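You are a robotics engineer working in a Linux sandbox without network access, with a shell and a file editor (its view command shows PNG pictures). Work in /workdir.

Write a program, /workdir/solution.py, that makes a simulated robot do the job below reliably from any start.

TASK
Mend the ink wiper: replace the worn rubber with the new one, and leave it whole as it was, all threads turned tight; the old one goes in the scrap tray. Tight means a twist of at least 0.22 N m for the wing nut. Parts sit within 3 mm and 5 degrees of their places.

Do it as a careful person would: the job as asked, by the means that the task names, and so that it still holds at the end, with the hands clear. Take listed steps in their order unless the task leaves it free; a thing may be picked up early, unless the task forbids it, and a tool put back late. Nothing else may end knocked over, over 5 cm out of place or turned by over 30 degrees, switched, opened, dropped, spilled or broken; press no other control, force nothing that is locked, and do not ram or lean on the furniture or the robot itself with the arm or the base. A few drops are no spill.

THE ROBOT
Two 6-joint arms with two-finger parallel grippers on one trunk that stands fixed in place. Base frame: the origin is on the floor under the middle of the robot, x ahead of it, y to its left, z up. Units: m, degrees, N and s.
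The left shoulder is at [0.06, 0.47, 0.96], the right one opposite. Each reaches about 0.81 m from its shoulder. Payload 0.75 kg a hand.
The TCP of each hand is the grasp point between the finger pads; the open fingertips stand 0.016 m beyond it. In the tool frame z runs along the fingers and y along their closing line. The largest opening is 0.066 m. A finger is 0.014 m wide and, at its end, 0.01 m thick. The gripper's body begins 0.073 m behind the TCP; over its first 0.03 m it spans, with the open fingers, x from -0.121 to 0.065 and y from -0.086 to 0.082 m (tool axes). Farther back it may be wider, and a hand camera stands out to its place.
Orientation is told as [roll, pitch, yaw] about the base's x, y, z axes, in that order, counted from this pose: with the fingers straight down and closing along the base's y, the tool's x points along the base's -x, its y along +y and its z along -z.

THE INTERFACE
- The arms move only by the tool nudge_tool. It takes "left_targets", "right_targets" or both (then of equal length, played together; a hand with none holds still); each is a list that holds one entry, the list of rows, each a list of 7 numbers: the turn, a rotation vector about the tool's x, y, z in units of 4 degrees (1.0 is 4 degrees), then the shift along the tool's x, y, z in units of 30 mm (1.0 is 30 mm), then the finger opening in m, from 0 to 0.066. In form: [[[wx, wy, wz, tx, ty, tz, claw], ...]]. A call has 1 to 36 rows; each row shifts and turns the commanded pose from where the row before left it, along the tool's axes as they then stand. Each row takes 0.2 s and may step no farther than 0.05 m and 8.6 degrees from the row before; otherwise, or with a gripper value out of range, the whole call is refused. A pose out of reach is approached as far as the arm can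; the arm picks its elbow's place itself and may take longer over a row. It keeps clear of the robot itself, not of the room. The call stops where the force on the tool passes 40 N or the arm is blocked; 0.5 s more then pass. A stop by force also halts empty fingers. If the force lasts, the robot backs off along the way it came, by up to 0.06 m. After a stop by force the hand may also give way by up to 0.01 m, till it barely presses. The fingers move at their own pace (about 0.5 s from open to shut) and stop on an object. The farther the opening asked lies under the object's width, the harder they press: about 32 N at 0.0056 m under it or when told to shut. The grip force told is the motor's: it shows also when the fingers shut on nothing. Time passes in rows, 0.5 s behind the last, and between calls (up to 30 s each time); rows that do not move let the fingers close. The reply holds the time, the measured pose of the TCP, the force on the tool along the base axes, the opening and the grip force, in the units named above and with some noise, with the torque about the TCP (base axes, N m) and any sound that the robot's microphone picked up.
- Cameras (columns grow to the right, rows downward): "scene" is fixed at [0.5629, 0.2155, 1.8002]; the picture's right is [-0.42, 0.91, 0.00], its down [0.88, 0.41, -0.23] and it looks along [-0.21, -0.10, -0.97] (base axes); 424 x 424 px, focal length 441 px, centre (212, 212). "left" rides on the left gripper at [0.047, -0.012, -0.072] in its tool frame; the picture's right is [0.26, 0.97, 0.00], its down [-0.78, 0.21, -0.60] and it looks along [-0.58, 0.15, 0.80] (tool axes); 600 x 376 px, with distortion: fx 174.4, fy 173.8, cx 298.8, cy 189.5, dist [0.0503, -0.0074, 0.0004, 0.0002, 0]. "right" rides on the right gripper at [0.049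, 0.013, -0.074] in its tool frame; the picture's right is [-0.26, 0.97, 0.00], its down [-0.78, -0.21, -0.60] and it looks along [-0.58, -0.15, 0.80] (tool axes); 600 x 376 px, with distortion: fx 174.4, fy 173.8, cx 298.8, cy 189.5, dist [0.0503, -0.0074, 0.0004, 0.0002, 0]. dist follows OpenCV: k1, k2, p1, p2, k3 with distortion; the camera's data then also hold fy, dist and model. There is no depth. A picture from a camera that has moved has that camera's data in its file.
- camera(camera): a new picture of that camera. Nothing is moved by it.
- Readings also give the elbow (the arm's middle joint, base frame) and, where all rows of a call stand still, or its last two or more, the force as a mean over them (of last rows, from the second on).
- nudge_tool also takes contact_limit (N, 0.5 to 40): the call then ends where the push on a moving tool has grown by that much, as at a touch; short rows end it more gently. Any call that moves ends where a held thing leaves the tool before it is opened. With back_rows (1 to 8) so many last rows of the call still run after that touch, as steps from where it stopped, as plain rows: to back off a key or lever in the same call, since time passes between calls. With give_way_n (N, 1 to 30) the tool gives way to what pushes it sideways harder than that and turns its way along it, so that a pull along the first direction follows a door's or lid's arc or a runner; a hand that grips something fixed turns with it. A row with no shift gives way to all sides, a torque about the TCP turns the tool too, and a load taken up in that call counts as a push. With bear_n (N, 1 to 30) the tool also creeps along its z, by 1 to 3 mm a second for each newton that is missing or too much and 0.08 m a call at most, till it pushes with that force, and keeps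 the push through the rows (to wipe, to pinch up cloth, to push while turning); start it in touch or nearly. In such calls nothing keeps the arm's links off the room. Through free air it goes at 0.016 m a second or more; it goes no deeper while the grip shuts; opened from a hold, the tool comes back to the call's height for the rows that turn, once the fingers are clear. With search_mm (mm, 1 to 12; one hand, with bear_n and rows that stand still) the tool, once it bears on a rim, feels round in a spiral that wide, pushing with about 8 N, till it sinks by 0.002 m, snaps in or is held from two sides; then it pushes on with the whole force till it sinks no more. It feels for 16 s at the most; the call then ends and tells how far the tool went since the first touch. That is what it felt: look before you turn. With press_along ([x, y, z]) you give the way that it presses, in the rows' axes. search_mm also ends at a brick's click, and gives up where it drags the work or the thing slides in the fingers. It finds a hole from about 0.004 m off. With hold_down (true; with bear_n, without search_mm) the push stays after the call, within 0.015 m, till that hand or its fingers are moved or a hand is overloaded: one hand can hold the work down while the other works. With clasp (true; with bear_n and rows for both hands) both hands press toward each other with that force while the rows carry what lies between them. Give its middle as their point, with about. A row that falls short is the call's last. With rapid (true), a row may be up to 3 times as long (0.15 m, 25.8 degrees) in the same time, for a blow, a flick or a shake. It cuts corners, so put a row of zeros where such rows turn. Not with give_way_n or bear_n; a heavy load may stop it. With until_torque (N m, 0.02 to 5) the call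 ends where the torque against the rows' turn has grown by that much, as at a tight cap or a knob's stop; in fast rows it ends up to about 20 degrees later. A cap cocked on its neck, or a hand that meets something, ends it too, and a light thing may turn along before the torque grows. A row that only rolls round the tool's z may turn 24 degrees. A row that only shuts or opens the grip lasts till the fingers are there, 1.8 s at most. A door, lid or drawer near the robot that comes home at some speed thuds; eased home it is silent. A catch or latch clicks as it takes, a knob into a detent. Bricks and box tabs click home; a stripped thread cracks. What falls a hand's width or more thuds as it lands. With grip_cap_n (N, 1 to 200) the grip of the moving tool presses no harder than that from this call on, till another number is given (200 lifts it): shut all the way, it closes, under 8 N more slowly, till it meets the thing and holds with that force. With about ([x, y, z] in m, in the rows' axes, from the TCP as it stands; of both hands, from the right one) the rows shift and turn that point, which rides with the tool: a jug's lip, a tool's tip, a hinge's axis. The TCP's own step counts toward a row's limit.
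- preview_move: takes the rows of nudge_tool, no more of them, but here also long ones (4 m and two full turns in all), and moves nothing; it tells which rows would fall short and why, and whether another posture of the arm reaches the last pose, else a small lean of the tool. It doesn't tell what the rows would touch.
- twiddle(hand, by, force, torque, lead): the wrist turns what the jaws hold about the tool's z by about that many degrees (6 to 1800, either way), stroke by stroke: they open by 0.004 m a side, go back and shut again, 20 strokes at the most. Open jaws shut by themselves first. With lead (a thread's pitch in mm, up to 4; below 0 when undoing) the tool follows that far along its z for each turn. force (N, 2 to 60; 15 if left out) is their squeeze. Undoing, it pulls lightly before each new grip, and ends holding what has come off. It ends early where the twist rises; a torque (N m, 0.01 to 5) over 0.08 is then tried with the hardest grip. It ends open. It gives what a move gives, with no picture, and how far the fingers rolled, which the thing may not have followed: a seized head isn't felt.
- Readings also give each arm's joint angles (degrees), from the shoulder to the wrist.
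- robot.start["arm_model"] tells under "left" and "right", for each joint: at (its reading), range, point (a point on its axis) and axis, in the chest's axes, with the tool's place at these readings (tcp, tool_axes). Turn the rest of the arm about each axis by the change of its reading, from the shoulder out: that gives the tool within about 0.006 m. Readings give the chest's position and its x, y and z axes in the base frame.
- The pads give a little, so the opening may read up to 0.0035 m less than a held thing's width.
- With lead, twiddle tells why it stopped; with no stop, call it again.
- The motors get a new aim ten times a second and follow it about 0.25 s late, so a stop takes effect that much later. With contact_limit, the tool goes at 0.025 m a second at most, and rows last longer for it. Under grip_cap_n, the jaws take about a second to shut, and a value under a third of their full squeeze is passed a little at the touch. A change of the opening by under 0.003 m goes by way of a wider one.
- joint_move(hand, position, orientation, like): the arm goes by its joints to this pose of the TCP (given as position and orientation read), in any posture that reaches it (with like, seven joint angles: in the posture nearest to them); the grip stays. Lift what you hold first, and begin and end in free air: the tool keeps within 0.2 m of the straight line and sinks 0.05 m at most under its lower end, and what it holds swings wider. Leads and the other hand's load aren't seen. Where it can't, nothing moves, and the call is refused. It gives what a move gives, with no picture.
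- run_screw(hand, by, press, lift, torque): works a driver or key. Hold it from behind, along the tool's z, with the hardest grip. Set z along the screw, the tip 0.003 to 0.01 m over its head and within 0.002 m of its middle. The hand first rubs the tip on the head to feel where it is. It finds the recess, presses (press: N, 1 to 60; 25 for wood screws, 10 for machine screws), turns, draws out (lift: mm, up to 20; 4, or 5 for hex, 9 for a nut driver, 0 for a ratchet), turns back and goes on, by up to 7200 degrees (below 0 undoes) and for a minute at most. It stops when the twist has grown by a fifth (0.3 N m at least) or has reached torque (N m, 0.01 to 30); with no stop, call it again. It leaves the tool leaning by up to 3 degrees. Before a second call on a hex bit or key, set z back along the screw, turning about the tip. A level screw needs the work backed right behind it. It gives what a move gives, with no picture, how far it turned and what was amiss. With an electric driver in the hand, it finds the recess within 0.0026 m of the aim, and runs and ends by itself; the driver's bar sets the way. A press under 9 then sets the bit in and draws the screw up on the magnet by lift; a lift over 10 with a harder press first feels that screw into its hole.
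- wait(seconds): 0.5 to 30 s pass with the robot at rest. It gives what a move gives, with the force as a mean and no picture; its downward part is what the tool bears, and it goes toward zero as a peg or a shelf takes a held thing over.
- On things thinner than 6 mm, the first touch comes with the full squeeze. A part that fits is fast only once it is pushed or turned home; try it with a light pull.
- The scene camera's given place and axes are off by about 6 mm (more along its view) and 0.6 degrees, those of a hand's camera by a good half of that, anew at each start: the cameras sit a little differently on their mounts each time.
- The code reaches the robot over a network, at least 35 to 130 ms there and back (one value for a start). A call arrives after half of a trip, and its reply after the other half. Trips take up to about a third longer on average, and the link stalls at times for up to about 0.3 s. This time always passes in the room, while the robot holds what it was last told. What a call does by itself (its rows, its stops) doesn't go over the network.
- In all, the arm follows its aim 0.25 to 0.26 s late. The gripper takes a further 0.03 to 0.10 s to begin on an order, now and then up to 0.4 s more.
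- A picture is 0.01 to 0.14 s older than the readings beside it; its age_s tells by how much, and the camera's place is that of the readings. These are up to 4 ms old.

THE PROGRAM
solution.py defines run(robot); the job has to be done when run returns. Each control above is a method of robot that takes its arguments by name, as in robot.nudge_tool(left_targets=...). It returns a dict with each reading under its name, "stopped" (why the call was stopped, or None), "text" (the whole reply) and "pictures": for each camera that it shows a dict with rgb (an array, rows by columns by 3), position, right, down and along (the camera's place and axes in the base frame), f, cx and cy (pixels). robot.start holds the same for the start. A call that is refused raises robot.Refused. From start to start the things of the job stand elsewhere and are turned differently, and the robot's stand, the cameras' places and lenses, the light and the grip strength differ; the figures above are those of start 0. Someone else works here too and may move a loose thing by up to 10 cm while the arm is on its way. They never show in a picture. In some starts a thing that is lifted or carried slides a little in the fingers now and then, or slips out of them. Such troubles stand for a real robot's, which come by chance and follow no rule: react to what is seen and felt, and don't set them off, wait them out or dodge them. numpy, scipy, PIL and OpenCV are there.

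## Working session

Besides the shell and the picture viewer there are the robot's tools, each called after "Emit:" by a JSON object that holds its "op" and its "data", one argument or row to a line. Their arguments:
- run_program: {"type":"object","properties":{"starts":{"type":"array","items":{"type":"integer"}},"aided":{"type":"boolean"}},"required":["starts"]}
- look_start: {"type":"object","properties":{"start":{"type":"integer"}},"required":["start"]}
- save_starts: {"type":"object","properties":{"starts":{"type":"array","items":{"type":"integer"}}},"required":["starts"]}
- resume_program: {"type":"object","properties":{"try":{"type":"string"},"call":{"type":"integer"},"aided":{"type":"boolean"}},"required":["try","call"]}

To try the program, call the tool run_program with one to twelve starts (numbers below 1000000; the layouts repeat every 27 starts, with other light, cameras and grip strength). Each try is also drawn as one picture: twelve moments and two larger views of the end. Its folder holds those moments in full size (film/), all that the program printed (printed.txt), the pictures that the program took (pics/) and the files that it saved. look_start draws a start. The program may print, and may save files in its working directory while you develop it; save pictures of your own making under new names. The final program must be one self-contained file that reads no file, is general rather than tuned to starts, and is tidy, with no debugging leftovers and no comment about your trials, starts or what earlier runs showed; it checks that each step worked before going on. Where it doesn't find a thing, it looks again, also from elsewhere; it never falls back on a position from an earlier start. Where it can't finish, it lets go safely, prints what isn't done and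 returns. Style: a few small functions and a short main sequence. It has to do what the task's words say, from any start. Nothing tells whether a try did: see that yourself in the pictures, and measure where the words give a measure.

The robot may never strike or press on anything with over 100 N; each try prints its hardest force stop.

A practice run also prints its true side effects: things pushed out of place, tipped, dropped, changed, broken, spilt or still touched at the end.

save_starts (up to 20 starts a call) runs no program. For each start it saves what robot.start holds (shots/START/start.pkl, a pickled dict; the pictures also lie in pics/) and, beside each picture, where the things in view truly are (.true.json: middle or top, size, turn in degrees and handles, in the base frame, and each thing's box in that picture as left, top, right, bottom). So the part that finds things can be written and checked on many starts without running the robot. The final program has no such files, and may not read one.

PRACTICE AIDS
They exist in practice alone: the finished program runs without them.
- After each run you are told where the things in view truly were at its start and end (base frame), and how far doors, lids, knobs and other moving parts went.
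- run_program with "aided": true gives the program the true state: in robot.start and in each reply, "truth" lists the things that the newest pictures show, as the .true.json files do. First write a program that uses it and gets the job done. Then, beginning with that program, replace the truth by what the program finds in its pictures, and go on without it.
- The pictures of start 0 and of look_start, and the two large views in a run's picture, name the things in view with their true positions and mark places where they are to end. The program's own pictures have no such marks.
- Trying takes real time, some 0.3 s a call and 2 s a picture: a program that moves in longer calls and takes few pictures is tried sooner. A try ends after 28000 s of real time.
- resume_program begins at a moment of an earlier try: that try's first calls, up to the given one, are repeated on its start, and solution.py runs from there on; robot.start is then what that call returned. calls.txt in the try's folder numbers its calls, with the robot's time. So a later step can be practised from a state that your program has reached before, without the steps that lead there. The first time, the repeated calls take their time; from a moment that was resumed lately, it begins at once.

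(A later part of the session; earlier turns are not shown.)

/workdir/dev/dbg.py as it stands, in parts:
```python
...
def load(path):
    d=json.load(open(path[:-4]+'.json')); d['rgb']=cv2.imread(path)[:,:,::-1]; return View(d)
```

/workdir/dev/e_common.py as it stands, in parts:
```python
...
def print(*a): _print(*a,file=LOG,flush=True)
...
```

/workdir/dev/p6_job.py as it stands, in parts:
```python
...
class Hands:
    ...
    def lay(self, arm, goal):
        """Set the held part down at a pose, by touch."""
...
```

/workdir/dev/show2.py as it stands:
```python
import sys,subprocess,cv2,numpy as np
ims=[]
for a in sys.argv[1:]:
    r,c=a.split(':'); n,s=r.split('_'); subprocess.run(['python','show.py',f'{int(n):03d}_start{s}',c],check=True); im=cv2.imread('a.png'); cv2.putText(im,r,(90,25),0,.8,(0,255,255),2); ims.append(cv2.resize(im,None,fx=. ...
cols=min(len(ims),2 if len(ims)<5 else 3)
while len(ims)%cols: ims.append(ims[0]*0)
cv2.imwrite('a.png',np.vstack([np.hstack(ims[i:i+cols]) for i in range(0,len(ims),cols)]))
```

View /workdir/runs/026_start7/film.png

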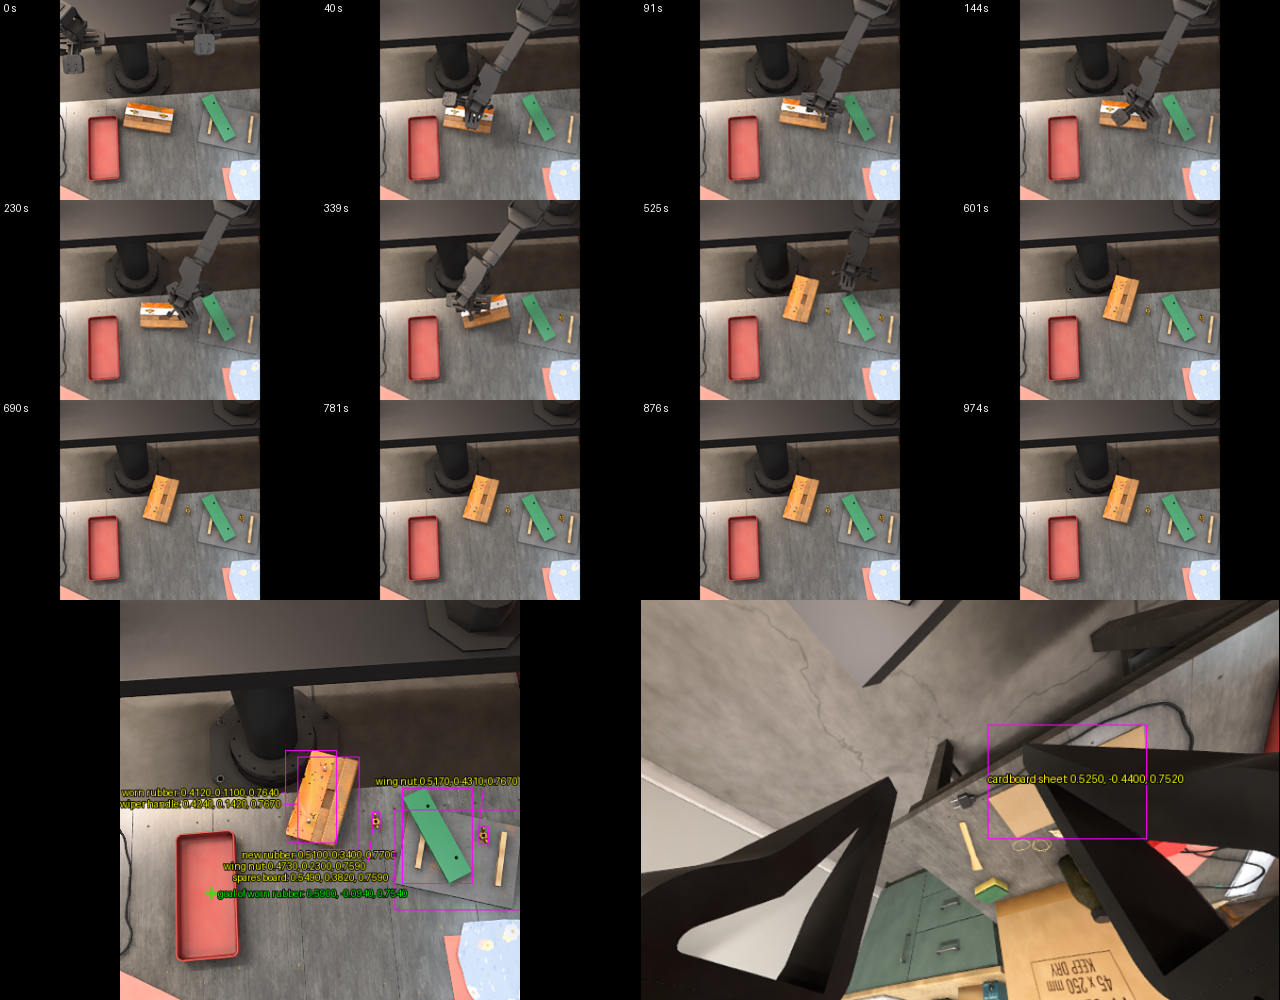

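```bash
cd /workdir/runs; grep -nE "update|missing|wiper_leg|leg |=====" 026_start7/log.txt | cut -c1-200 | head -24; cd ../dev; cat dbg.py | head -30; python - <<'E'
import pickle,glob
for f in sorted(glob.glob('/workdir/runs/026_start7/state*.pkl')):
    s=pickle.load(open(f,'rb')); print(f,s['edge'])
E
```

```text
2:   9 c5    update wiper [ 482.5   77.9  750.  -104. ] 
3:   9 c5    update scrap tray [ 592.  -96.  750. -180.] scrap[590. -94. 765.]y-89.0t0
4:   9 c5    update new rubber [507.2 350.6 762.   20. ] new[510. 340. 770.]y22.0t6
5:   9 c5    update spares board [ 547.9  379.5  750.  -104. ] spares[549. 382. 759.]y-107.0t0
6:   9 c5   ===== put_by wing nut0
8:   9 c6   wiper_leg left g0.4 [-55.8 -24.2   0.    0.    0.    0. ]
13:  24 c16  wiper_leg left g0.4 [-55.7 -24.4   0.    0.    0.    0. ]
71: 237 c200 leg left g0.0 [518.7 420.  758.    0. ] False
77: 253 c216 ===== put_by wing nut1
79: 260 c220 wiper_leg left g0.4 [ 51.7 -15.    0.    0.    0.    0. ]
132: 448 c365 leg left g0.0 [473.7 225.  750.    0. ] False
138: 466 c383 ===== put_by clamp bar
142: 480 c389 leg left g0.0 [358.9 315.  750.   75. ] False
150: 506 c415 leg left g0.0 [358.9 315.  750.   75. ] False
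161: 554 c449  missing clamp bar
162: 558 c451  missing clamp bar
163: 566 c455  missing clamp bar
164: 572 c459  missing clamp bar
165: 578 c463  missing clamp bar
171: 601 c474  missing clamp bar
172: 605 c476  missing clamp bar
173: 613 c480  missing clamp bar
174: 619 c484  missing clamp bar
175: 625 c488  missing clamp bar
import pickle,sys,glob,json
for f in ('p1_base.py','p2_vision.py','p2b_fingers.py','p2c_nut.py','p3_arm.py','p4_bench.py','p5_plan.py'): exec(open('/workdir/dev/'+f).read())
np.set_printoptions(suppress=True,linewidth=200,precision=2)
def toolpose(rep,h): return shift(*rep[h+'_position'])@turn('xyz',rep[h+'_orientation'])@DOWN
def overlay(view,bodies,sc=3,im=None,crop=True,pad=25):
    if im is None: im=cv2.resize(np.clip(view.rgb[:,:,::-1],0,255).astype(np.uint8),None,fx=sc,fy=sc,interpolation=cv2.INTER_CUBIC)
    al=[]
    for k,(boxes,pose) in enumerate(bodies):
        P,n,ch,alone=expected_edges(view,boxes,pose,[b for j,b in enumerate(bodies) if j!=k])
        P=P[:,:3]
        if not len(P): continue
        uv=view.pixels(apply(pose,P)); off,met=snap(view,uv,n,ch,2); al.append(uv)
        for q,m,o in zip(uv,met,off):
            cv2.circle(im,tuple(np.round(((q+.5)*sc-.5)*16).astype(int)),20,(255,0,0) if m and abs(o)<1 else (0,0,255) if m else (255,0,255),-1,cv2.LINE_AA,4)
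    if crop and al:
        al=np.vstack(al); lo=np.maximum(al.min(0)-pad,0)*sc; hi=(al.max(0)+pad)*sc
        im=im[int(lo[1]):int(hi[1]),int(lo[0]):int(hi[0])]
    return im
def sheet(ims,cols,out='/workdir/dev/a.png',size=None):
    if size: ims=[cv2.resize(i,None,fx=min(size/i.shape[0],size/i.shape[1]),fy=min(size/i.shape[0],size/i.shape[1]),interpolation=cv2.INTER_AREA) for i in ims]
    H=max(i.shape[0] for i in ims);W=max(i.shape[1] for i in ims)
    ims=[cv2.copyMakeBorder(i,0,H-i.shape[0],0,W-i.shape[1],0) for i in ims]
    while len(ims)%cols: ims.append(ims[0]*0)
    cv2.imwrite(out,np.vstack([np.hstack(ims[i:i+cols]) for i in range(0,len(ims),cols)]))
def six(T): return np.r_[T[:3,3]*1000,np.degrees(rotvec(T))]
def load(path):
    d=json.load(open(path[:-4]+'.json')); d['rgb']=cv2.imread(path)[:,:,::-1]; return View(d)
/workdir/runs/026_start7/state216.pkl 0.44370552483450887
/workdir/runs/026_start7/state383.pkl 0.44370552483450887
/workdir/runs/026_start7/state5.pkl 0.44370552483450887
```

```bash
cd /workdir/runs; sed -n 77,141p 026_start7/log.txt | cut -c1-190
```

```text
 253 c216 ===== put_by wing nut1
 253 c216 survey wiper wing nut1
 260 c220 wiper_leg left g0.4 [ 51.7 -15.    0.    0.    0.    0. ]
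 260 c220 examine wiper
 266 c222  locate wiper [-1.9 -0.8  0.  -0.4  0.6 -0.5] s0.95 n393 k2 d[0.22, 0.27, 0.44]
 266 c222 unscrew wing nut1
 266 c222  approach wing nut1 1
 266 c222   examine wing nut1
 272 c224    locate wiper [-1.4  1.3  0.4  0.   0.4 -0.3] s0.95 n445 k2 d[0.17, 0.13, 0.21]
 274 c226   locate wiper [ 0.   0.8 -0.2  0.1 -0.1 -0. ] s0.90 n400 k2 d[0.15, 0.11, 0.19]
 274 c226   size_up -> [26. -0.] fit z 25.5 s0.72 true [-295.4   11.8   17.    99. ]t0 [54.7  0.3 35.   0. ]t0
 280 c228   locate wiper [-0.4 -0.2 -0.2 -0.4 -0.4  0.2] s0.77 n250 k2 d[0.12, 0.12, 0.15]
 280 c228   size_up -> [26.  -1.1] fit z 26.5 s0.72 true [-295.4   11.8   17.    99. ]t0 [54.7  0.3 35.   0. ]t0
 291 c241  creep 75.4>47.0 of 48.0  [-0.1  0.7  0.2] tilt0.9 b[0.2, -0.06]
 296 c245  wind -> False roll 37 z 26.5 w32.4 T-0.04 F[3.8, -4.5, 14.0]
 301 c249  locate wiper [ 0.2 -0.2  0.3  0.1  0.1  0.2] s0.69 n210 k4 d[0.12, 0.1, 0.13]
 301 c249  size_up -> [ 26.5 178.9] fit z 26.2 s0.72 true [-295.4   11.8   17.    99. ]t0 [ 54.7   0.3  36.  180. ]t0
 305 c252  creep 43.9>48.5 of 48.5  [-0.1 -0.   0.1] tilt1.3 b[-0.11, -0.15]
 310 c255  wind -> False roll 38 z 27.0 w32.8 T0.04 F[-2.1, 2.2, -0.5]
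 319 c261  wind -> False roll 38 z 27.5 w32.7 T-0.07 F[3.8, -3.0, -0.5]
 331 c271  wind -> False roll 37 z 28.0 w32.9 T-0.03 F[0.6, 0.1, 0.4]
 335 c275  locate wiper [  1.6 -15.3  -0.5   0.8   0.   15.7] s0.81 n187 k2 d[0.12, 0.15, 0.19]
 335 c275  size_up -> [ 28.  -19.7] fit z 27.6 s0.65 true [-278.5  108.4   17.    83. ]t0 [ 54.7  -0.1  37.  -18. ]t0
 336 c276  creep 51.5>49.8 of 50.0  [ 0.2  0.3 -0. ] tilt0.9 b[-0.06, -0.22]
 341 c279  wind -> False roll 35 z 28.5 w32.6 T0.03 F[-6.7, 6.4, 1.1]
 350 c285  wind -> False roll 34 z 29.0 w32.7 T-0.06 F[-0.4, 0.9, 0.7]
 355 c289  creep 54.4>50.8 of 51.0  [-0.6  0.1  0.2] tilt0.9 b[-0.05, -0.14]
 360 c292  wind -> False roll 34 z 29.5 w32.6 T-0.05 F[2.7, -1.7, 0.7]
 364 c296  locate wiper [  5.5 -24.6  -1.6  -3.9  -3.5  25.6] s0.78 n141 k4 d[0.14, 0.17, 0.38]
 364 c296  size_up -> [ 29.5 143.1] fit z 28.5 s0.46 true [-195.7  242.6   17.    57. ]t0 [ 54.6   0.2  39.  134. ]t0
 368 c299  creep 53.6>52.1 of 51.5  [-0.4  0.4  0.1] tilt6.1 b[0.0, -0.06]
 373 c302  wind -> False roll 43 z 30.0 w32.3 T0.0 F[-6.6, 5.9, -0.8]
 385 c312  wind -> False roll 42 z 30.5 w32.1 T-0.03 F[0.3, 0.4, 0.3]
 391 c317  creep 56.7>51.7 of 52.5  [ 0.1 -0.4 -0.3] tilt6.3 b[-0.05, 0.21]
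 396 c320  wind -> False roll 42 z 31.0 w32.4 T-0.06 F[3.0, -1.8, 1.7]
 400 c324  locate wiper [-5.2 -3.9  1.8  6.2  2.8 11.9] s0.87 n304 k2 d[0.09, 0.17, 0.29]
 400 c324  size_up -> [ 31.  -63.9] fit z 30.2 s0.58 true [-135.9  282.2   17.    45. ]t0 [ 54.7   0.3  40.  -61. ]t0
 403 c326  creep 50.5>52.8 of 53.0  [0.2 0.5 0.4] tilt2.2 b[-0.22, 0.21]
 408 c329  wind -> False roll 27 z 31.5 w32.6 T-0.04 F[-3.0, 1.8, 1.2]
 412 c333  locate wiper [-1.3 -1.2 -0.5 -0.1  0.3  0.4] s0.74 n232 k2 d[0.1, 0.18, 0.24]
 412 c333  size_up -> [ 31.5 113.4] fit z 30.9 s0.61 true [-134.4  282.2   17.    45. ]t0 [ 55.4  -0.4  41.  118. ]t0
 417 c337  creep 57.0>53.6 of 53.5  [ 0.5 -0.6 -0. ] tilt2.1 b[-0.04, 0.23]
 421 c340  wind -> False roll 25 z 32.0 w32.4 T-0.07 F[5.2, -3.6, 2.0]
 426 c346  creep 54.3>63.8 of 62.3  [ 0.1 -0.7  0.1] tilt0.1 b[-0.03, 0.19]
 426 c347  locate wiper [ 2.2 -0.3  4.2  4.6 -6.8  4.3] s0.80 n226 k2 d[0.13, 0.16, 0.27]
 429 c350  creep 63.8>56.2 of 55.8  [ 0.7 -2.1 -0.1] tilt0.4 b[-0.03, 0.19]
 429 c350  comes_off -> False [ 56.3  -0.7  30.8  -8.2   3.4 -71.4] true [-105.4  294.9   17.    40. ]t0 [ 54.3  -1.7  44.  -68. ]t4
 433 c354  locate wiper [-6.5 -1.  -3.6 -5.8  7.   0.2] s0.70 n234 k4 d[0.12, 0.18, 0.28]
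 433 c354  size_up -> [ 32.  -69.9] fit z 32.2 s0.61 true [-106.2  294.3   17.    40. ]t0 [ 54.5  -0.3  41.  -68. ]t0
 442 c358  wind -> False roll 26 z 32.5 w32.6 T0.02 F[4.8, -4.3, -0.1]
 445 c362  creep 56.7>65.6 of 64.7  [ 0.4 -0.1  0.5] tilt0.6 b[-0.02, 0.12]
 445 c363  locate wiper [ -0.4 -15.5   1.1  -0.9  -0.2  16.6] s0.75 n194 k4 d[0.13, 0.15, 0.32]
 445 c363  comes_off -> True [56.9 -1.6 40.2  1.4 -0.5 92.9] true [-15.5 326.3  17.   24. ]t0 [55.2 -0.1 52.  95. ]t5
 448 c364  creep 64.4>70.4 of 70.4  [-0.7  0.4  0. ] tilt0.4 b[-0.09, 0.05]
 448 c365  regard [ 1.2  1.   0.  -0.   0.  -2.3] s0.74 n618 k1 rel [56.8 -0.6 46.2  0.9 -0.6 90.6] true [-15.5 326.3  17.   24. ]t0 [56.5 -0.6 57.  95. ]t5
 448 c365 leg left g0.0 [473.7 225.  750.    0. ] False
 448 c365 lay left 
 459 c374  creep 38.7>23.0 of 12.2 TOUCH [-0.5  0.5 -0.2] tilt0.4 b[0.26, -0.17]
 459 c374  release lead 0.54 T 0.01 F [-5.3, 4.1, 11.9] w 0.0326
 465 c381  creep 23.2>39.4 of 39.2  [ 0.1 -0.1  0.1] tilt0.3 b[-0.11, -0.06]
 466 c383  locate wing nut1 [-0.1  0.3  0.   0.   0.   2.3] s0.78 n292 k1 [474.2 224.7 750.    2.5] wing[517. 431. 767.]y3.0t0 wing[473. 230. 759.]y3.0t0
 466 c383 ===== put_by clamp bar
 466 c383 survey wiper clamp bar
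 473 c387 examine clamp bar
 480 c389  locate wiper [-0.6  0.3 -1.3 -0.1 -0.3  0.6] s0.88 n582 k2 d[0.08, 0.11, 0.24]
```

```bash
cd /workdir/runs; grep -nE "update|missing|wiper_leg|leg |=====|TROUBLE|SOUND|STOP" 026_start5/log.txt | cut -c1-200 | head -34; awk '/locate wiper/{gsub(/[\[\]]/," "); if (($5>4||$5<-4)||($6>4||$6<-4)||($10>3||$10<-3)) print}' 026_start5/log.txt | cut -c1-150 | head -20
```

```text
2:   9 c5    update wiper [543.9 133.9 750.  -88. ] 
3:   9 c5    update scrap tray [ 514. -120.  750.   -4.] scrap[ 515. -120.  765.]y-95.0t0
4:   9 c5    update new rubber [430. 164. 762. 104.] new[444. 167. 754.]y103.0t0
5:   9 c5    update spares board [478.1 406.  750.  -92. ] spares[487. 402. 759.]y-93.0t0
6:   9 c5   ===== put_by wing nut0
8:   9 c6   wiper_leg left g0.4 [-108.9   33.8    0.     0.     0.   -32. ]
13:  26 c16  wiper_leg left g0.4 [-108.8   34.2    0.     0.     0.   -32. ]
74: 247 c205 leg left g0.0 [514.3 375.  758.    0. ] False
80: 264 c222 ===== put_by wing nut1
126: 443 c361 leg left g0.0 [454.3 420.  758.   45. ] False
132: 460 c377 ===== put_by clamp bar
136: 475 c383 leg left g0.8 [484.3  15.  750.  150. ] False
144: 514 c421 leg left g0.8 [484.3  15.  750.  150. ] False
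150: 538 c441 ===== throw_out worn rubber
  23 c14   locate wiper  11.9 -0.   1.   1.3 -3.  -2.1  s0.96 n323 k2 d 0.18, 0.24, 0.41 
 336 c277  locate wiper  -0.1 -5.9 -0.2  0.1  0.   3.8  s0.94 n364 k2 d 0.13, 0.08, 0.13 
 552 c447  locate wiper  -1.7  4.8  3.8  1.2  0.7  1.   s0.94 n329 k2 d 0.19, 0.15, 0.23 
```

View /workdir/runs/026_start5/film.png

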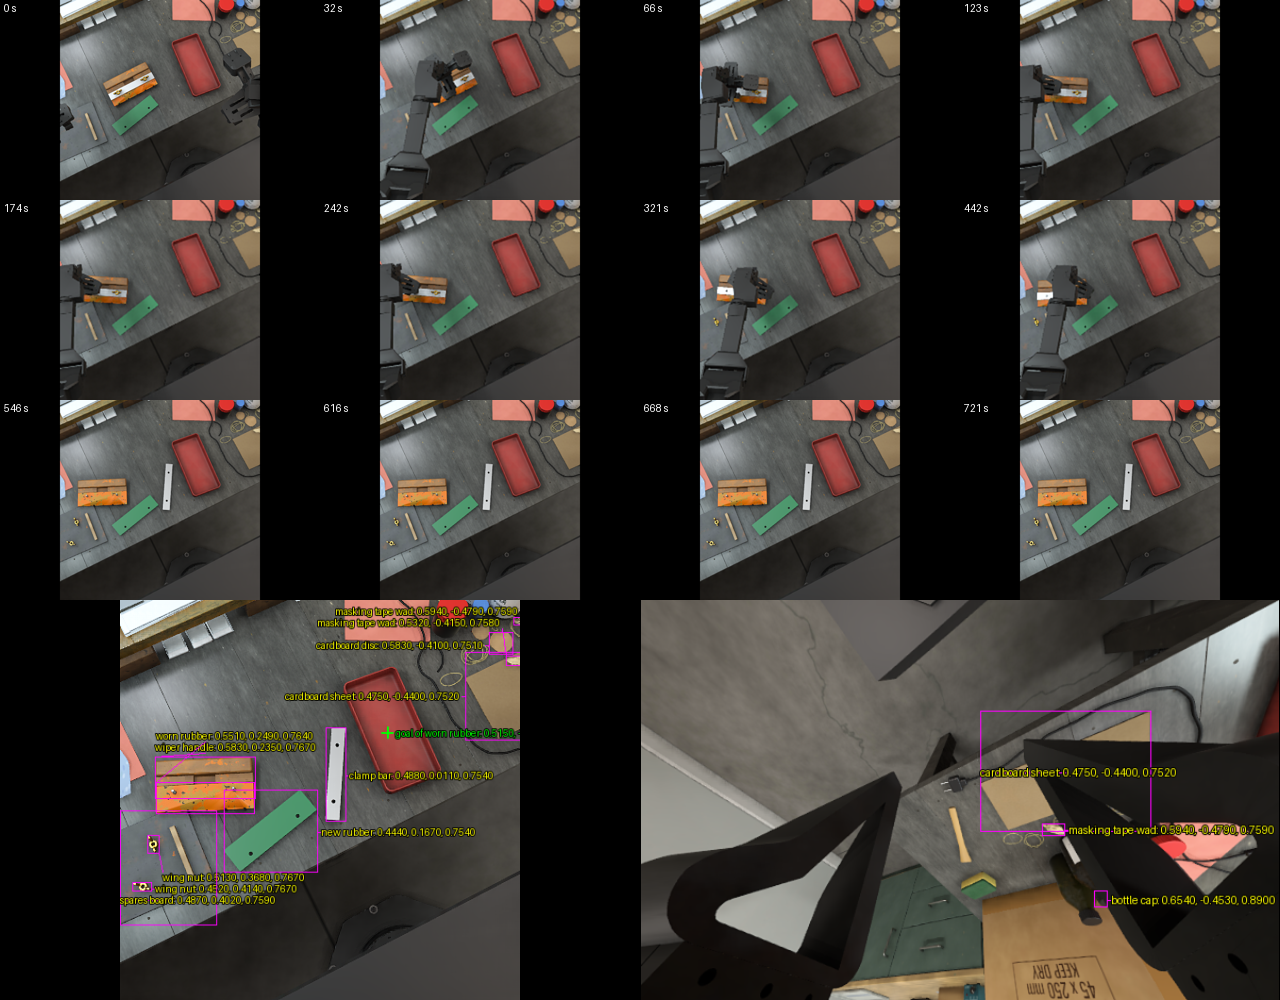

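```bash
cd /workdir/runs; awk '/===== fit new/{f=1} f' 026_start12/log.txt | cut -c1-210 | grep -v "locate wiper.*s0.[89]" | head -75
```

```text
 559 c428 ===== fit new rubber
 559 c428 survey wiper new rubber
 565 c432  missing scrap tray
 565 c432 examine new rubber
 575 c439  calibrate -> True
 579 c442  locate new rubber [  1.2  -6.1  -6.6 -23.3   0.9  -2.3] s1.00 n212 k4 d[0.16, 0.17, 0.31] [292.  101.5 755.4  88.3] new[288. 116. 764.]y91.0t24
 579 c442  check_seat -> False [-227.6   39.6    5.4  -12.1  -26.9  131.4] true [-230.3   41.2   14.   134. ]t24
 579 c442 leg right g0.8 [428.1 -85.2 760.  -44. ] True
 579 c442 take right new rubber g0.8
 596 c446  locate new rubber [-3.5  0.8  0.6 -3.3  1.6 -0.1] s1.00 n130 k4 d[0.94, 0.14, 0.43] [291.   98.  755.6  87.4] new[288. 116. 764.]y91.0t24
 598 c448  locate new rubber [1.9 2.  1.1 0.9 0.3 0.1] s1.00 n151 k4 d[0.18, 0.1, 0.18] [288.8  99.9 755.6  87.5] new[288. 116. 764.]y91.0t24
 611 c463  TROUBLE something holds the right hand back
 611 c463 free_hands
 616 c469  creep 46.0>75.7 of 70.0  [ 0.9 -1.   0.3] tilt0.5 b[1.15, 0.15]
 617 c470 survey wiper new rubber
 624 c474  missing scrap tray
 624 c474 examine new rubber
 628 c476  locate new rubber [ 1.5 -3.  -1.5  1.6 -2.1 -0. ] s1.00 n212 k4 d[0.16, 0.14, 0.33] [292.1 101.3 755.5  88.1] new[288. 116. 764.]y91.0t24
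 628 c476  check_seat -> False [-227.4   39.6    5.5  -12.4  -28.   131.2] true [-230.3   41.2   14.   134. ]t24
 628 c476 leg right g1.1 [428.1 -85.2 760.  -44. ] True
 628 c476 take right new rubber g1.1
 644 c480  locate new rubber [-3.2  0.9  1.5 -2.4  2.1 -0.1] s1.00 n118 k4 d[0.78, 0.15, 0.45] [290.7  98.1 756.6  87.3] new[288. 116. 764.]y91.0t24
 646 c482  locate new rubber [ 1.3  2.3  0.9 -0.2  0.2  0.1] s1.00 n124 k4 d[0.78, 0.07, 0.22] [288.3  99.5 756.3  87.4] new[288. 116. 764.]y91.0t24
 659 c497  TROUBLE something holds the right hand back
 659 c497 free_hands
 664 c503  creep 45.8>74.9 of 69.8  [-1.  -0.5  0.7] tilt0.5 b[1.15, 0.13]
 665 c504 survey wiper new rubber
 672 c508  missing scrap tray
 672 c508 examine new rubber
 676 c510  locate new rubber [ 2.  -2.8 -2.3  3.4 -2.1 -0. ] s0.99 n211 k4 d[0.15, 0.18, 0.32] [291.9 101.4 755.4  88.2] new[288. 116. 764.]y91.0t24
 676 c510  check_seat -> False [-227.7   39.5    5.4  -12.2  -26.9  131.3] true [-230.3   41.2   14.   134. ]t24
 676 c510 leg right g2.2 [428.1 -85.2 760.  -44. ] True
 676 c510 take right new rubber g2.2
 694 c514  locate new rubber [-1.9  1.5  1.5 -2.2  0.7  0. ] s0.85 n196 k4 d[0.19, 0.1, 0.23] [289.9  99.5 756.3  87.8] new[288. 116. 764.]y91.0t24
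 696 c516  locate new rubber [0.6 1.4 1.  1.8 0.3 0.2] s0.97 n237 k4 d[0.16, 0.08, 0.16] [288.3 100.1 756.5  88.1] new[288. 116. 764.]y91.0t24
 705 c526  creep 48.2>28.2 of 24.4 TOUCH [-0.3 -1.1 -0.1] tilt2.3 b[0.26, -0.22]
 708 c528  closed w49.7 [  6.4 -16.1  19.4]
 712 c533  creep 30.6>40.7 of 40.6  [-0.1  0.2  0.1] tilt0.1 b[-0.14, -0.05]
 712 c534  regard [-2.2 -2.4 -2.1 -3.2  1.  -2.3] s0.98 n158 k4 d[0.15, 0.08, 0.16] rel [-226.7   37.7   18.1  -15.1  -30.1  128.2] true [-226.2   42.8   26.   132. ]t25
 712 c534 leg right g0.5 [428.1 -85.2 760.  -44. ] True
 712 c534 seat right
 719 c535  STOP stopped in row 5 (right hand): the held thing left the tool; the commanded pose is now the measured one
 719 c535  TROUBLE the right arm was stopped: stopped in row 5 (right hand): the held thing left the tool; the commanded pose is now the measured one
 719 c535 free_hands
 722 c539 survey wiper new rubber
 732 c543  missing scrap tray
 732 c543 examine new rubber
 737 c545  locate new rubber [  1.2  -6.6   8.3 -24.9  -0.4  -3.1] s1.00 n212 k4 d[0.15, 0.18, 0.3] [299.1 100.7 758.3  82. ] new[295. 114. 767.]y85.0t26
 737 c545  check_seat -> False [-222.    43.9    8.3  -12.4  -28.1  125. ] true [-224.6   45.4   17.   128. ]t26
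 737 c545 leg right g2.1 [428.1 -85.2 760.  -44. ] True
 737 c545 take right new rubber g2.1
 755 c549  locate new rubber [-2.9  1.3  1.2 -0.3  1.2  0.2] s0.99 n200 k4 d[0.2, 0.11, 0.31] [297.   98.  758.8  81.8] new[295. 114. 767.]y85.0t26
 757 c551  locate new rubber [ 1.2  1.3  0.7 -1.9 -0.2  0.1] s1.00 n160 k4 d[0.15, 0.09, 0.18] [295.7  99.3 758.9  81.7] new[295. 114. 767.]y85.0t26
 764 c558  creep 51.3>28.1 of 28.2  [ 1.2  1.1 -0. ] tilt2.1 b[0.2, -0.3]
 768 c564  creep 31.6>28.1 of 28.2  [-0.3 -0.3  0. ] tilt1.7 b[0.34, -0.14]
 771 c566  closed w49.4 [-10.7 -13.4  14.9]
 774 c570  creep 28.3>38.6 of 38.3  [-0.1 -1.1 -0. ] tilt0.1 b[-0.07, 0.05]
 774 c571  regard [ 1.2 -0.5 -0.2 -0.4  0.1 -0.1] s0.94 n146 k4 d[0.16, 0.06, 0.16] rel [-224.1   41.5   19.4  -15.2  -30.2  124.7] true [-223.7   45.9   28.   129. ]t26
 774 c571 leg right g0.4 [428.1 -85.2 760.  -44. ] True
 774 c571 seat right
 788 c575  regard [ 0.2 -0.1  0.   0.3 -0.  -0. ] s0.96 n136 k4 d[0.17, 0.07, 0.18] rel [  1.2 -42.2  55.3   1.1   1.   -0. ] true [  0.8 -41.9  59.    0. ]t1
 791 c577  locate failed wiper s0.71 n31 k4 d[0.64, 0.33, 0.5]
 791 c577  TROUBLE the wiper is not where it was
 791 c577 free_hands
 798 c585  creep 62.9>86.4 of 86.9  [ 0.7 -0.2  0.1] tilt0.3 b[-0.12, -0.18]
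 800 c586 free_hands
 808 c588 survey wiper new rubber
 808 c589  missing wiper scrap tray worn rubber
 808 c589 leg right g0.4 [426.6 -87.6 760.  -44.2] True
 808 c589 seat right
 818 c592  regard [-0.5  0.  -0.1 -1.1  0.  -0. ] s0.95 n134 k4 d[0.14, 0.07, 0.16] rel [ -0.4 -43.9  55.1  -0.7   0.1   0.1] true [ -0.6 -43.3  59.    0. ]t0
 821 c594  regard [ 0.2  0.1  0.3  0.5  0.2 -0. ] s0.90 n136 k4 d[0.19, 0.07, 0.21] rel [ 2.2  0.1 49.5  0.3 -0.   0.8] true [ 1.6 -0.2 53.   0. ]t1
 827 c600  creep 63.6>50.1 of 50.3  [ 0.2 -0.3 -0.1] tilt0.2 b[0.17, 0.03]
 827 c601  locate failed wiper s0.60 n38 k4 d[0.66, 0.42, 0.52]
 827 c601  TROUBLE the wiper is not where it was
```

```bash
cd /workdir/runs; head -24 026_start2/log.txt | cut -c1-210; ls ../dev; grep -l "next_leg" ../dev/an*.py ../dev/t*.py 2>/dev/null
```

```text
   0 c0   survey wiper scrap tray new rubber
  11 c5    update wiper [ 469.1   10.2  750.  -116. ] 
  11 c5    update scrap tray [ 485.7 -194.   750.  -172. ] scrap[ 481. -182.  765.]y-81.0t0
  11 c5    update new rubber [ 532.  136.  762. -180.] new[527. 165. 761.]y179.0t13
  11 c5    update spares board [432.  264.1 750.  -88. ] spares[432. 280. 759.]y-89.0t0
  11 c5   ===== put_by new rubber
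  11 c5   survey wiper new rubber
  11 c6   examine new rubber
  22 c13   calibrate -> True
  22 c14   locate wiper [ -2.3 -13.    1.9  -0.2  -2.9   2.4] s0.96 n350 k2 d[0.22, 0.15, 0.24]
  26 c16   locate new rubber [-1.8 -4.4 -8.3 -9.6  0.8 -1.8] s1.00 n278 k4 d[0.11, 0.16, 0.33] [533.8 140.4 753.7 177.6] new[527. 165. 761.]y179.0t13
  26 c16   check_seat -> False [-145.4    1.1    3.7   -8.1    6.1  -65.6] true [-144.4    5.2   11.   -67. ]t13
  26 c16  leg left g2.4 [415.1 471.9 750.  135. ] False
  26 c16  take left new rubber g2.4
  31 c18   locate new rubber [ 0.6 -0.6  0.2 -2.  -0.9 -0.2] s1.00 n177 k4 d[0.18, 0.19, 0.31] [533.3 141.  754.  177.2] new[527. 165. 761.]y179.0t13
  33 c20   locate new rubber [ 0.3 -0.3 -0.9 -1.3 -0.   0.1] s1.00 n173 k4 d[0.14, 0.08, 0.25] [533.  141.5 753.1 177.1] new[527. 165. 761.]y179.0t13
  42 c30   creep 45.9>22.8 of 22.4  [ 0.4 -0.1  0.1] tilt1.6 b[-0.18, 0.16]
  49 c38   closed w49.4 [  7.2 -13.5  15.9]
  52 c42   creep 21.6>31.0 of 31.6  [-0.1  0.9  0. ] tilt0.2 b[-0.29, 0.05]
  52 c43   regard [-0.1 -0.1  0.5  0.2  0.1  0.2] s0.97 n151 k4 d[0.12, 0.06, 0.21] rel [-145.1    0.2   13.7  -11.5    7.3  -65.4] true [-143.5    5.6   21.   -67. ]t13
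  52 c43  free_hands
  60 c49   creep 31.0>56.1 of 55.0  [-0.1  0.5 -0. ] tilt0.1 b[-0.45, 0.1]
  63 c52  survey wiper new rubber
  63 c53   missing spares board
a.png
a1.png
an1.py
an10.py
an11.py
an12.py
an13.py
an14.py
an15.py
an16.py
an17.py
an18.py
an19.py
an2.py
an20.py
an21.py
an22.py
an23.py
an24.py
an25.py
an26.py
an27.py
an28.py
an29.py
an3.py
an30.py
an31.py
an32.py
an33.py
an34.py
an35.py
an36.py
an37.py
an38.py
an39.py
an4.py
an40.py
an41.py
an42.py
an43.py
an44.py
an45.py
an46.py
an5.py
an6.py
an7.py
an8.py
an9.py
b.png
cal.pkl
crop.py
dbg.py
e1.py
e10.py
e11.py
e12.py
e13.py
e14.py
e15.py
e16.py
e17.py
e2.py
e3.py
e4.py
e5.py
e6.py
e7.py
e8.py
e9.py
e_common.py
f0.png
f2.png
f3.png
f5.png
fing.pkl
fing.py
kin.py
lay.pkl
lib0.py
lint.py
m0.png
m1.png
m2.png
mk.sh
mkdev.sh
mont.py
mounts.pkl
nutdata.pkl
o1.txt
o2.txt
old
p1_base.py
p2_vision.py
p2b_fingers.py
p2c_nut.py
p3_arm.py
p4_bench.py
p5_plan.py
p6_job.py
p7_nuts.py
p8_main.py
show.py
show2.py
sub.py
vis0.py
w10.pkl
w10b.pkl
z_cfg.py
z_log.py
z_stop.py
../dev/an22.py
```

```bash
cd /workdir/dev; cat an22.py; python show2.py 26_12:448 26_12:577 26_12:601 26_2:43
```

```text
exec(open('dbg.py').read())
import time
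LAY=pickle.load(open('lay.pkl','rb')); ims=[]
def tpose(t,dy=0,dz=0,a=0): return shift(*t['centre'][:2],BENCH)@turn('z',t['yaw']+a)@shift(y=dy)
class R: pass
def gs(g): return f'{g.cost:.1f}'
for s in map(int,sys.argv[1:]) if sys.argv[1:] else range(27):
    r=R(); r.start=pickle.load(open(f'../shots/{s}/start.pkl','rb')); arms=[Arm(r,k) for k in ('left','right')]
    f=glob.glob(f'../runs/015_start{s}/survey.pkl')
    v=View(pickle.load(open(f[0],'rb'))[0]['pictures']['scene']) if f else View(r.start['pictures']['scene'])
    b=Bench(); L=LAY[s]; t=time.time()
    b.wiper.pose=tpose(L['clamp bar']); b.tray.pose=tpose(L['scrap tray'],a=90); b.board.pose=tpose(L['spares board']); b.new.pose=shift(z=L['new rubber']['centre'][2]-.754+.003*(L['new rubber']['tilt']>0))@tpose(L['new rubber'],dy=.0115)
    b.chart(v)
    if not f: b.clutter[190:520,:170]&=~plan(v,MAP,MAP_HALF,MAP_GRAIN)[1][190:520,:170]
    rgb,_=plan(v,MAP,MAP_HALF,MAP_GRAIN); im=np.clip(rgb[:,:,::-1],0,255).astype(np.uint8).copy(); im[b.clutter]=im[b.clutter]//2+np.array([120,0,0],np.uint8)
    def draw(p,c): cv2.drawContours(im,cv2.findContours((relief([(b.shape(p),p.pose)],0)>BENCH).astype(np.uint8),1,1)[0],-1,c,2)
    out=[]
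    try:
        todo=[*b.nuts,b.bar,b.worn,b.new,b.bar,*b.nuts]; home=b.wiper.pose
        for i,p in enumerate(todo):
            rest=list(dict.fromkeys(todo[i:]))
            leg=wiper_leg(b,arms,lambda w: station_cost(b,arms,rest,w))
            if leg: out.append(f'SLIDE {leg.arm.side[0]} {gap(leg.goal,b.wiper.pose)*1000:.0f}mm {angle(leg.goal,b.wiper.pose):.0f}d g{gs(leg.grip)}'); b.wiper.pose=leg.goal; draw(b.wiper,(0,255,255))
            o=p.name[:3]
            if p.boxes is NUT:
                w=min(arms,key=lambda a:nut_effort(a,b.wiper.pose@p.seat)); o+=f' e{nut_effort(w,b.wiper.pose@p.seat):.1f}'
            goals=tray_goals(b.tray.pose) if p is b.worn else [b.wiper.pose@p.seat]
            for k in range(5):
                leg=next_leg(b,arms,p,goals,park=i<3); p.pose=leg.goal; p.mounted=leg.last and i>3; o+=f' {leg.arm.side[0]}{gs(leg.grip)}'
                if not leg.last: draw(p,(0,128,255) if p is b.worn else (0,255,0) if p is b.new else (255,255,255))
                if leg.last or i<3: break
            out.append(o)
        for k in range(3):
            leg=wiper_leg(b,arms,lambda w: np.array([200*gap(x,home)+angle(x,home)/4 for x in w]))
            if not leg: break
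            b.wiper.pose=leg.goal; out.append(f'HOME {leg.arm.side[0]}{gs(leg.grip)} {gap(leg.goal,home)*1000:.0f}mm {angle(leg.goal,home):.0f}d')
    except Trouble as e: out.append('!! '+str(e))
    print(s,' | '.join(out),round(time.time()-t,1),flush=True)
    x=int((b.edge-.18)/.002); cv2.line(im,(x,0),(x,600),(0,255,0)); im=cv2.resize(im[::-1],None,fx=.5,fy=.5,interpolation=cv2.INTER_AREA); cv2.putText(im,str(s),(3,15),0,.5,(0,255,255)); ims.append(im)
sheet(ims,9)
```

View /workdir/dev/a.png

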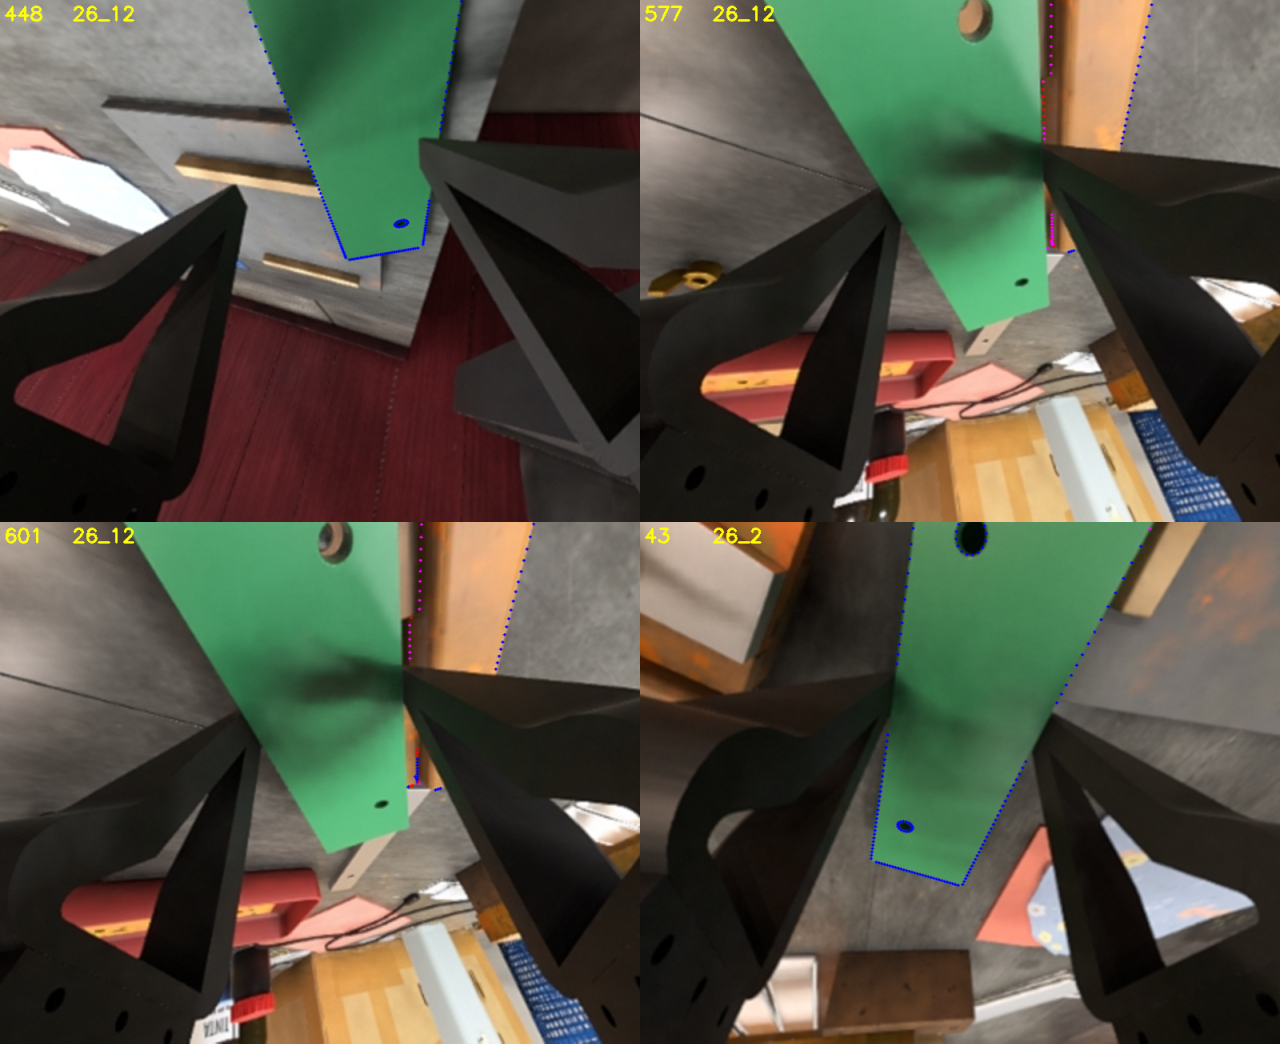

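```bash
cd /workdir/runs; ls -d 015_* | tr '\n' ' '; echo; for s in $(seq 0 26); do f=$(ls -d 0[12][0-9]_start$s 2>/dev/null | while read d; do ls $d/pics/*scene*.png 2>/dev/null | head -1; done | tail -1); echo -n "$s:$f "; done; echo; ls 026_start5/pics | head; python - <<'E'
import pickle
L=pickle.load(open('/workdir/dev/lay.pkl','rb'))
for s in range(27):
    l=L[s]; print(s,*[f"{k.split()[-1][:4]}{[round(c*1000) for c in l[k]['centre'][:2]]}{l[k]['yaw']:.0f}" for k in('clamp bar','scrap tray','spares board','new rubber')],l['new rubber']['centre'][2],l['new rubber']['tilt'])
E
```

```text
015_start1 015_start12 015_start14 015_start20 015_start24 015_start8 
0:026_start0/pics/000_scene.png 1:015_start1/pics/000_scene.png 2:026_start2/pics/000_scene.png 3:018_start3/pics/000_scene.png 4: 5:026_start5/pics/000_scene.png 6: 7:026_start7/pics/000_scene.png 8:026_start8/pics/000_scene.png 9: 10:013_start10/pics/000_scene.png 11: 12:026_start12/pics/000_scene.png 13: 14:015_start14/pics/000_scene.png 15:026_start15/pics/000_scene.png 16: 17: 18: 19: 20:015_start20/pics/000_scene.png 21:023_start21/pics/000_scene.png 22: 23: 24:015_start24/pics/000_scene.png 25: 26:026_start26/pics/000_scene.png 
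000_left.json
000_left.png
000_right.json
000_right.png
000_scene.json
000_scene.png
006_scene.json
006_scene.png
007_scene.json
007_scene.png
0 bar[469, 49]-92 tray[466, -150]-83 boar[417, 368]-93 rubb[415, 430]-156 0.771 8
1 bar[418, -2]-35 tray[351, -257]-104 boar[333, 253]-103 rubb[289, 233]-122 0.769 4
2 bar[463, 24]-114 tray[481, -182]-81 boar[432, 280]-89 rubb[527, 165]179 0.761 13
3 bar[383, 27]-75 tray[430, -169]-77 boar[405, 332]-85 rubb[418, 330]-117 0.772 0
4 bar[385, 27]-75 tray[443, -182]-82 boar[454, 326]-104 rubb[469, 241]-48 0.772 0
5 bar[545, 132]-88 tray[515, -120]-95 boar[487, 402]-93 rubb[444, 167]103 0.754 0
6 bar[431, 27]-86 tray[410, -228]-113 boar[379, 281]-73 rubb[458, 262]143 0.762 0
7 bar[480, 80]-103 tray[590, -94]-89 boar[549, 382]-107 rubb[510, 340]22 0.77 6
8 bar[417, -57]-48 tray[338, -272]-93 boar[342, 217]-85 rubb[369, 295]89 0.772 0
9 bar[503, 70]-130 tray[578, -169]-104 boar[551, 331]-87 rubb[591, 280]166 0.768 15
10 bar[381, 166]-93 tray[465, -55]-84 boar[452, 407]-78 rubb[384, 393]83 0.768 12
11 bar[499, 95]-110 tray[522, -165]-77 boar[486, 349]-104 rubb[478, 326]-179 0.762 0
12 bar[420, -64]-43 tray[416, -328]-81 boar[368, 217]-93 rubb[288, 116]91 0.764 24
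13 bar[438, 73]-77 tray[540, -128]-105 boar[473, 368]-101 rubb[542, 386]-16 0.762 0
14 bar[410, 1]-113 tray[478, -192]-83 boar[436, 301]-84 rubb[436, 320]-129 0.768 4
15 bar[454, -70]-106 tray[430, -280]-107 boar[365, 225]-94 rubb[411, 220]-121 0.768 4
16 bar[407, 21]-43 tray[410, -178]-106 boar[382, 313]-97 rubb[341, 282]94 0.769 5
17 bar[474, 97]-65 tray[467, -146]-73 boar[454, 355]-96 rubb[448, 448]-152 0.769 13
18 bar[403, -113]-103 tray[399, -327]-73 boar[404, 185]-96 rubb[372, 150]-117 0.769 5
19 bar[437, 93]-130 tray[399, -182]-79 boar[389, 344]-82 rubb[399, 392]158 0.769 6
20 bar[409, 79]-90 tray[398, -176]-91 boar[362, 360]-96 rubb[326, 322]-91 0.77 5
21 bar[485, -57]-104 tray[462, -297]-73 boar[435, 205]-83 rubb[425, 225]-117 0.768 4
22 bar[442, 33]-71 tray[476, -223]-115 boar[441, 280]-98 rubb[511, 268]92 0.765 15
23 bar[416, -120]-42 tray[454, -328]-86 boar[438, 196]-101 rubb[458, 165]-86 0.769 4
24 bar[460, 69]-87 tray[408, -184]-105 boar[387, 308]-105 rubb[418, 308]120 0.768 4
25 bar[521, 109]-71 tray[465, -125]-94 boar[433, 402]-97 rubb[394, 346]139 0.771 8
26 bar[485, -125]-120 tray[429, -320]-97 boar[370, 161]-85 rubb[402, 89]-105 0.772 0
```

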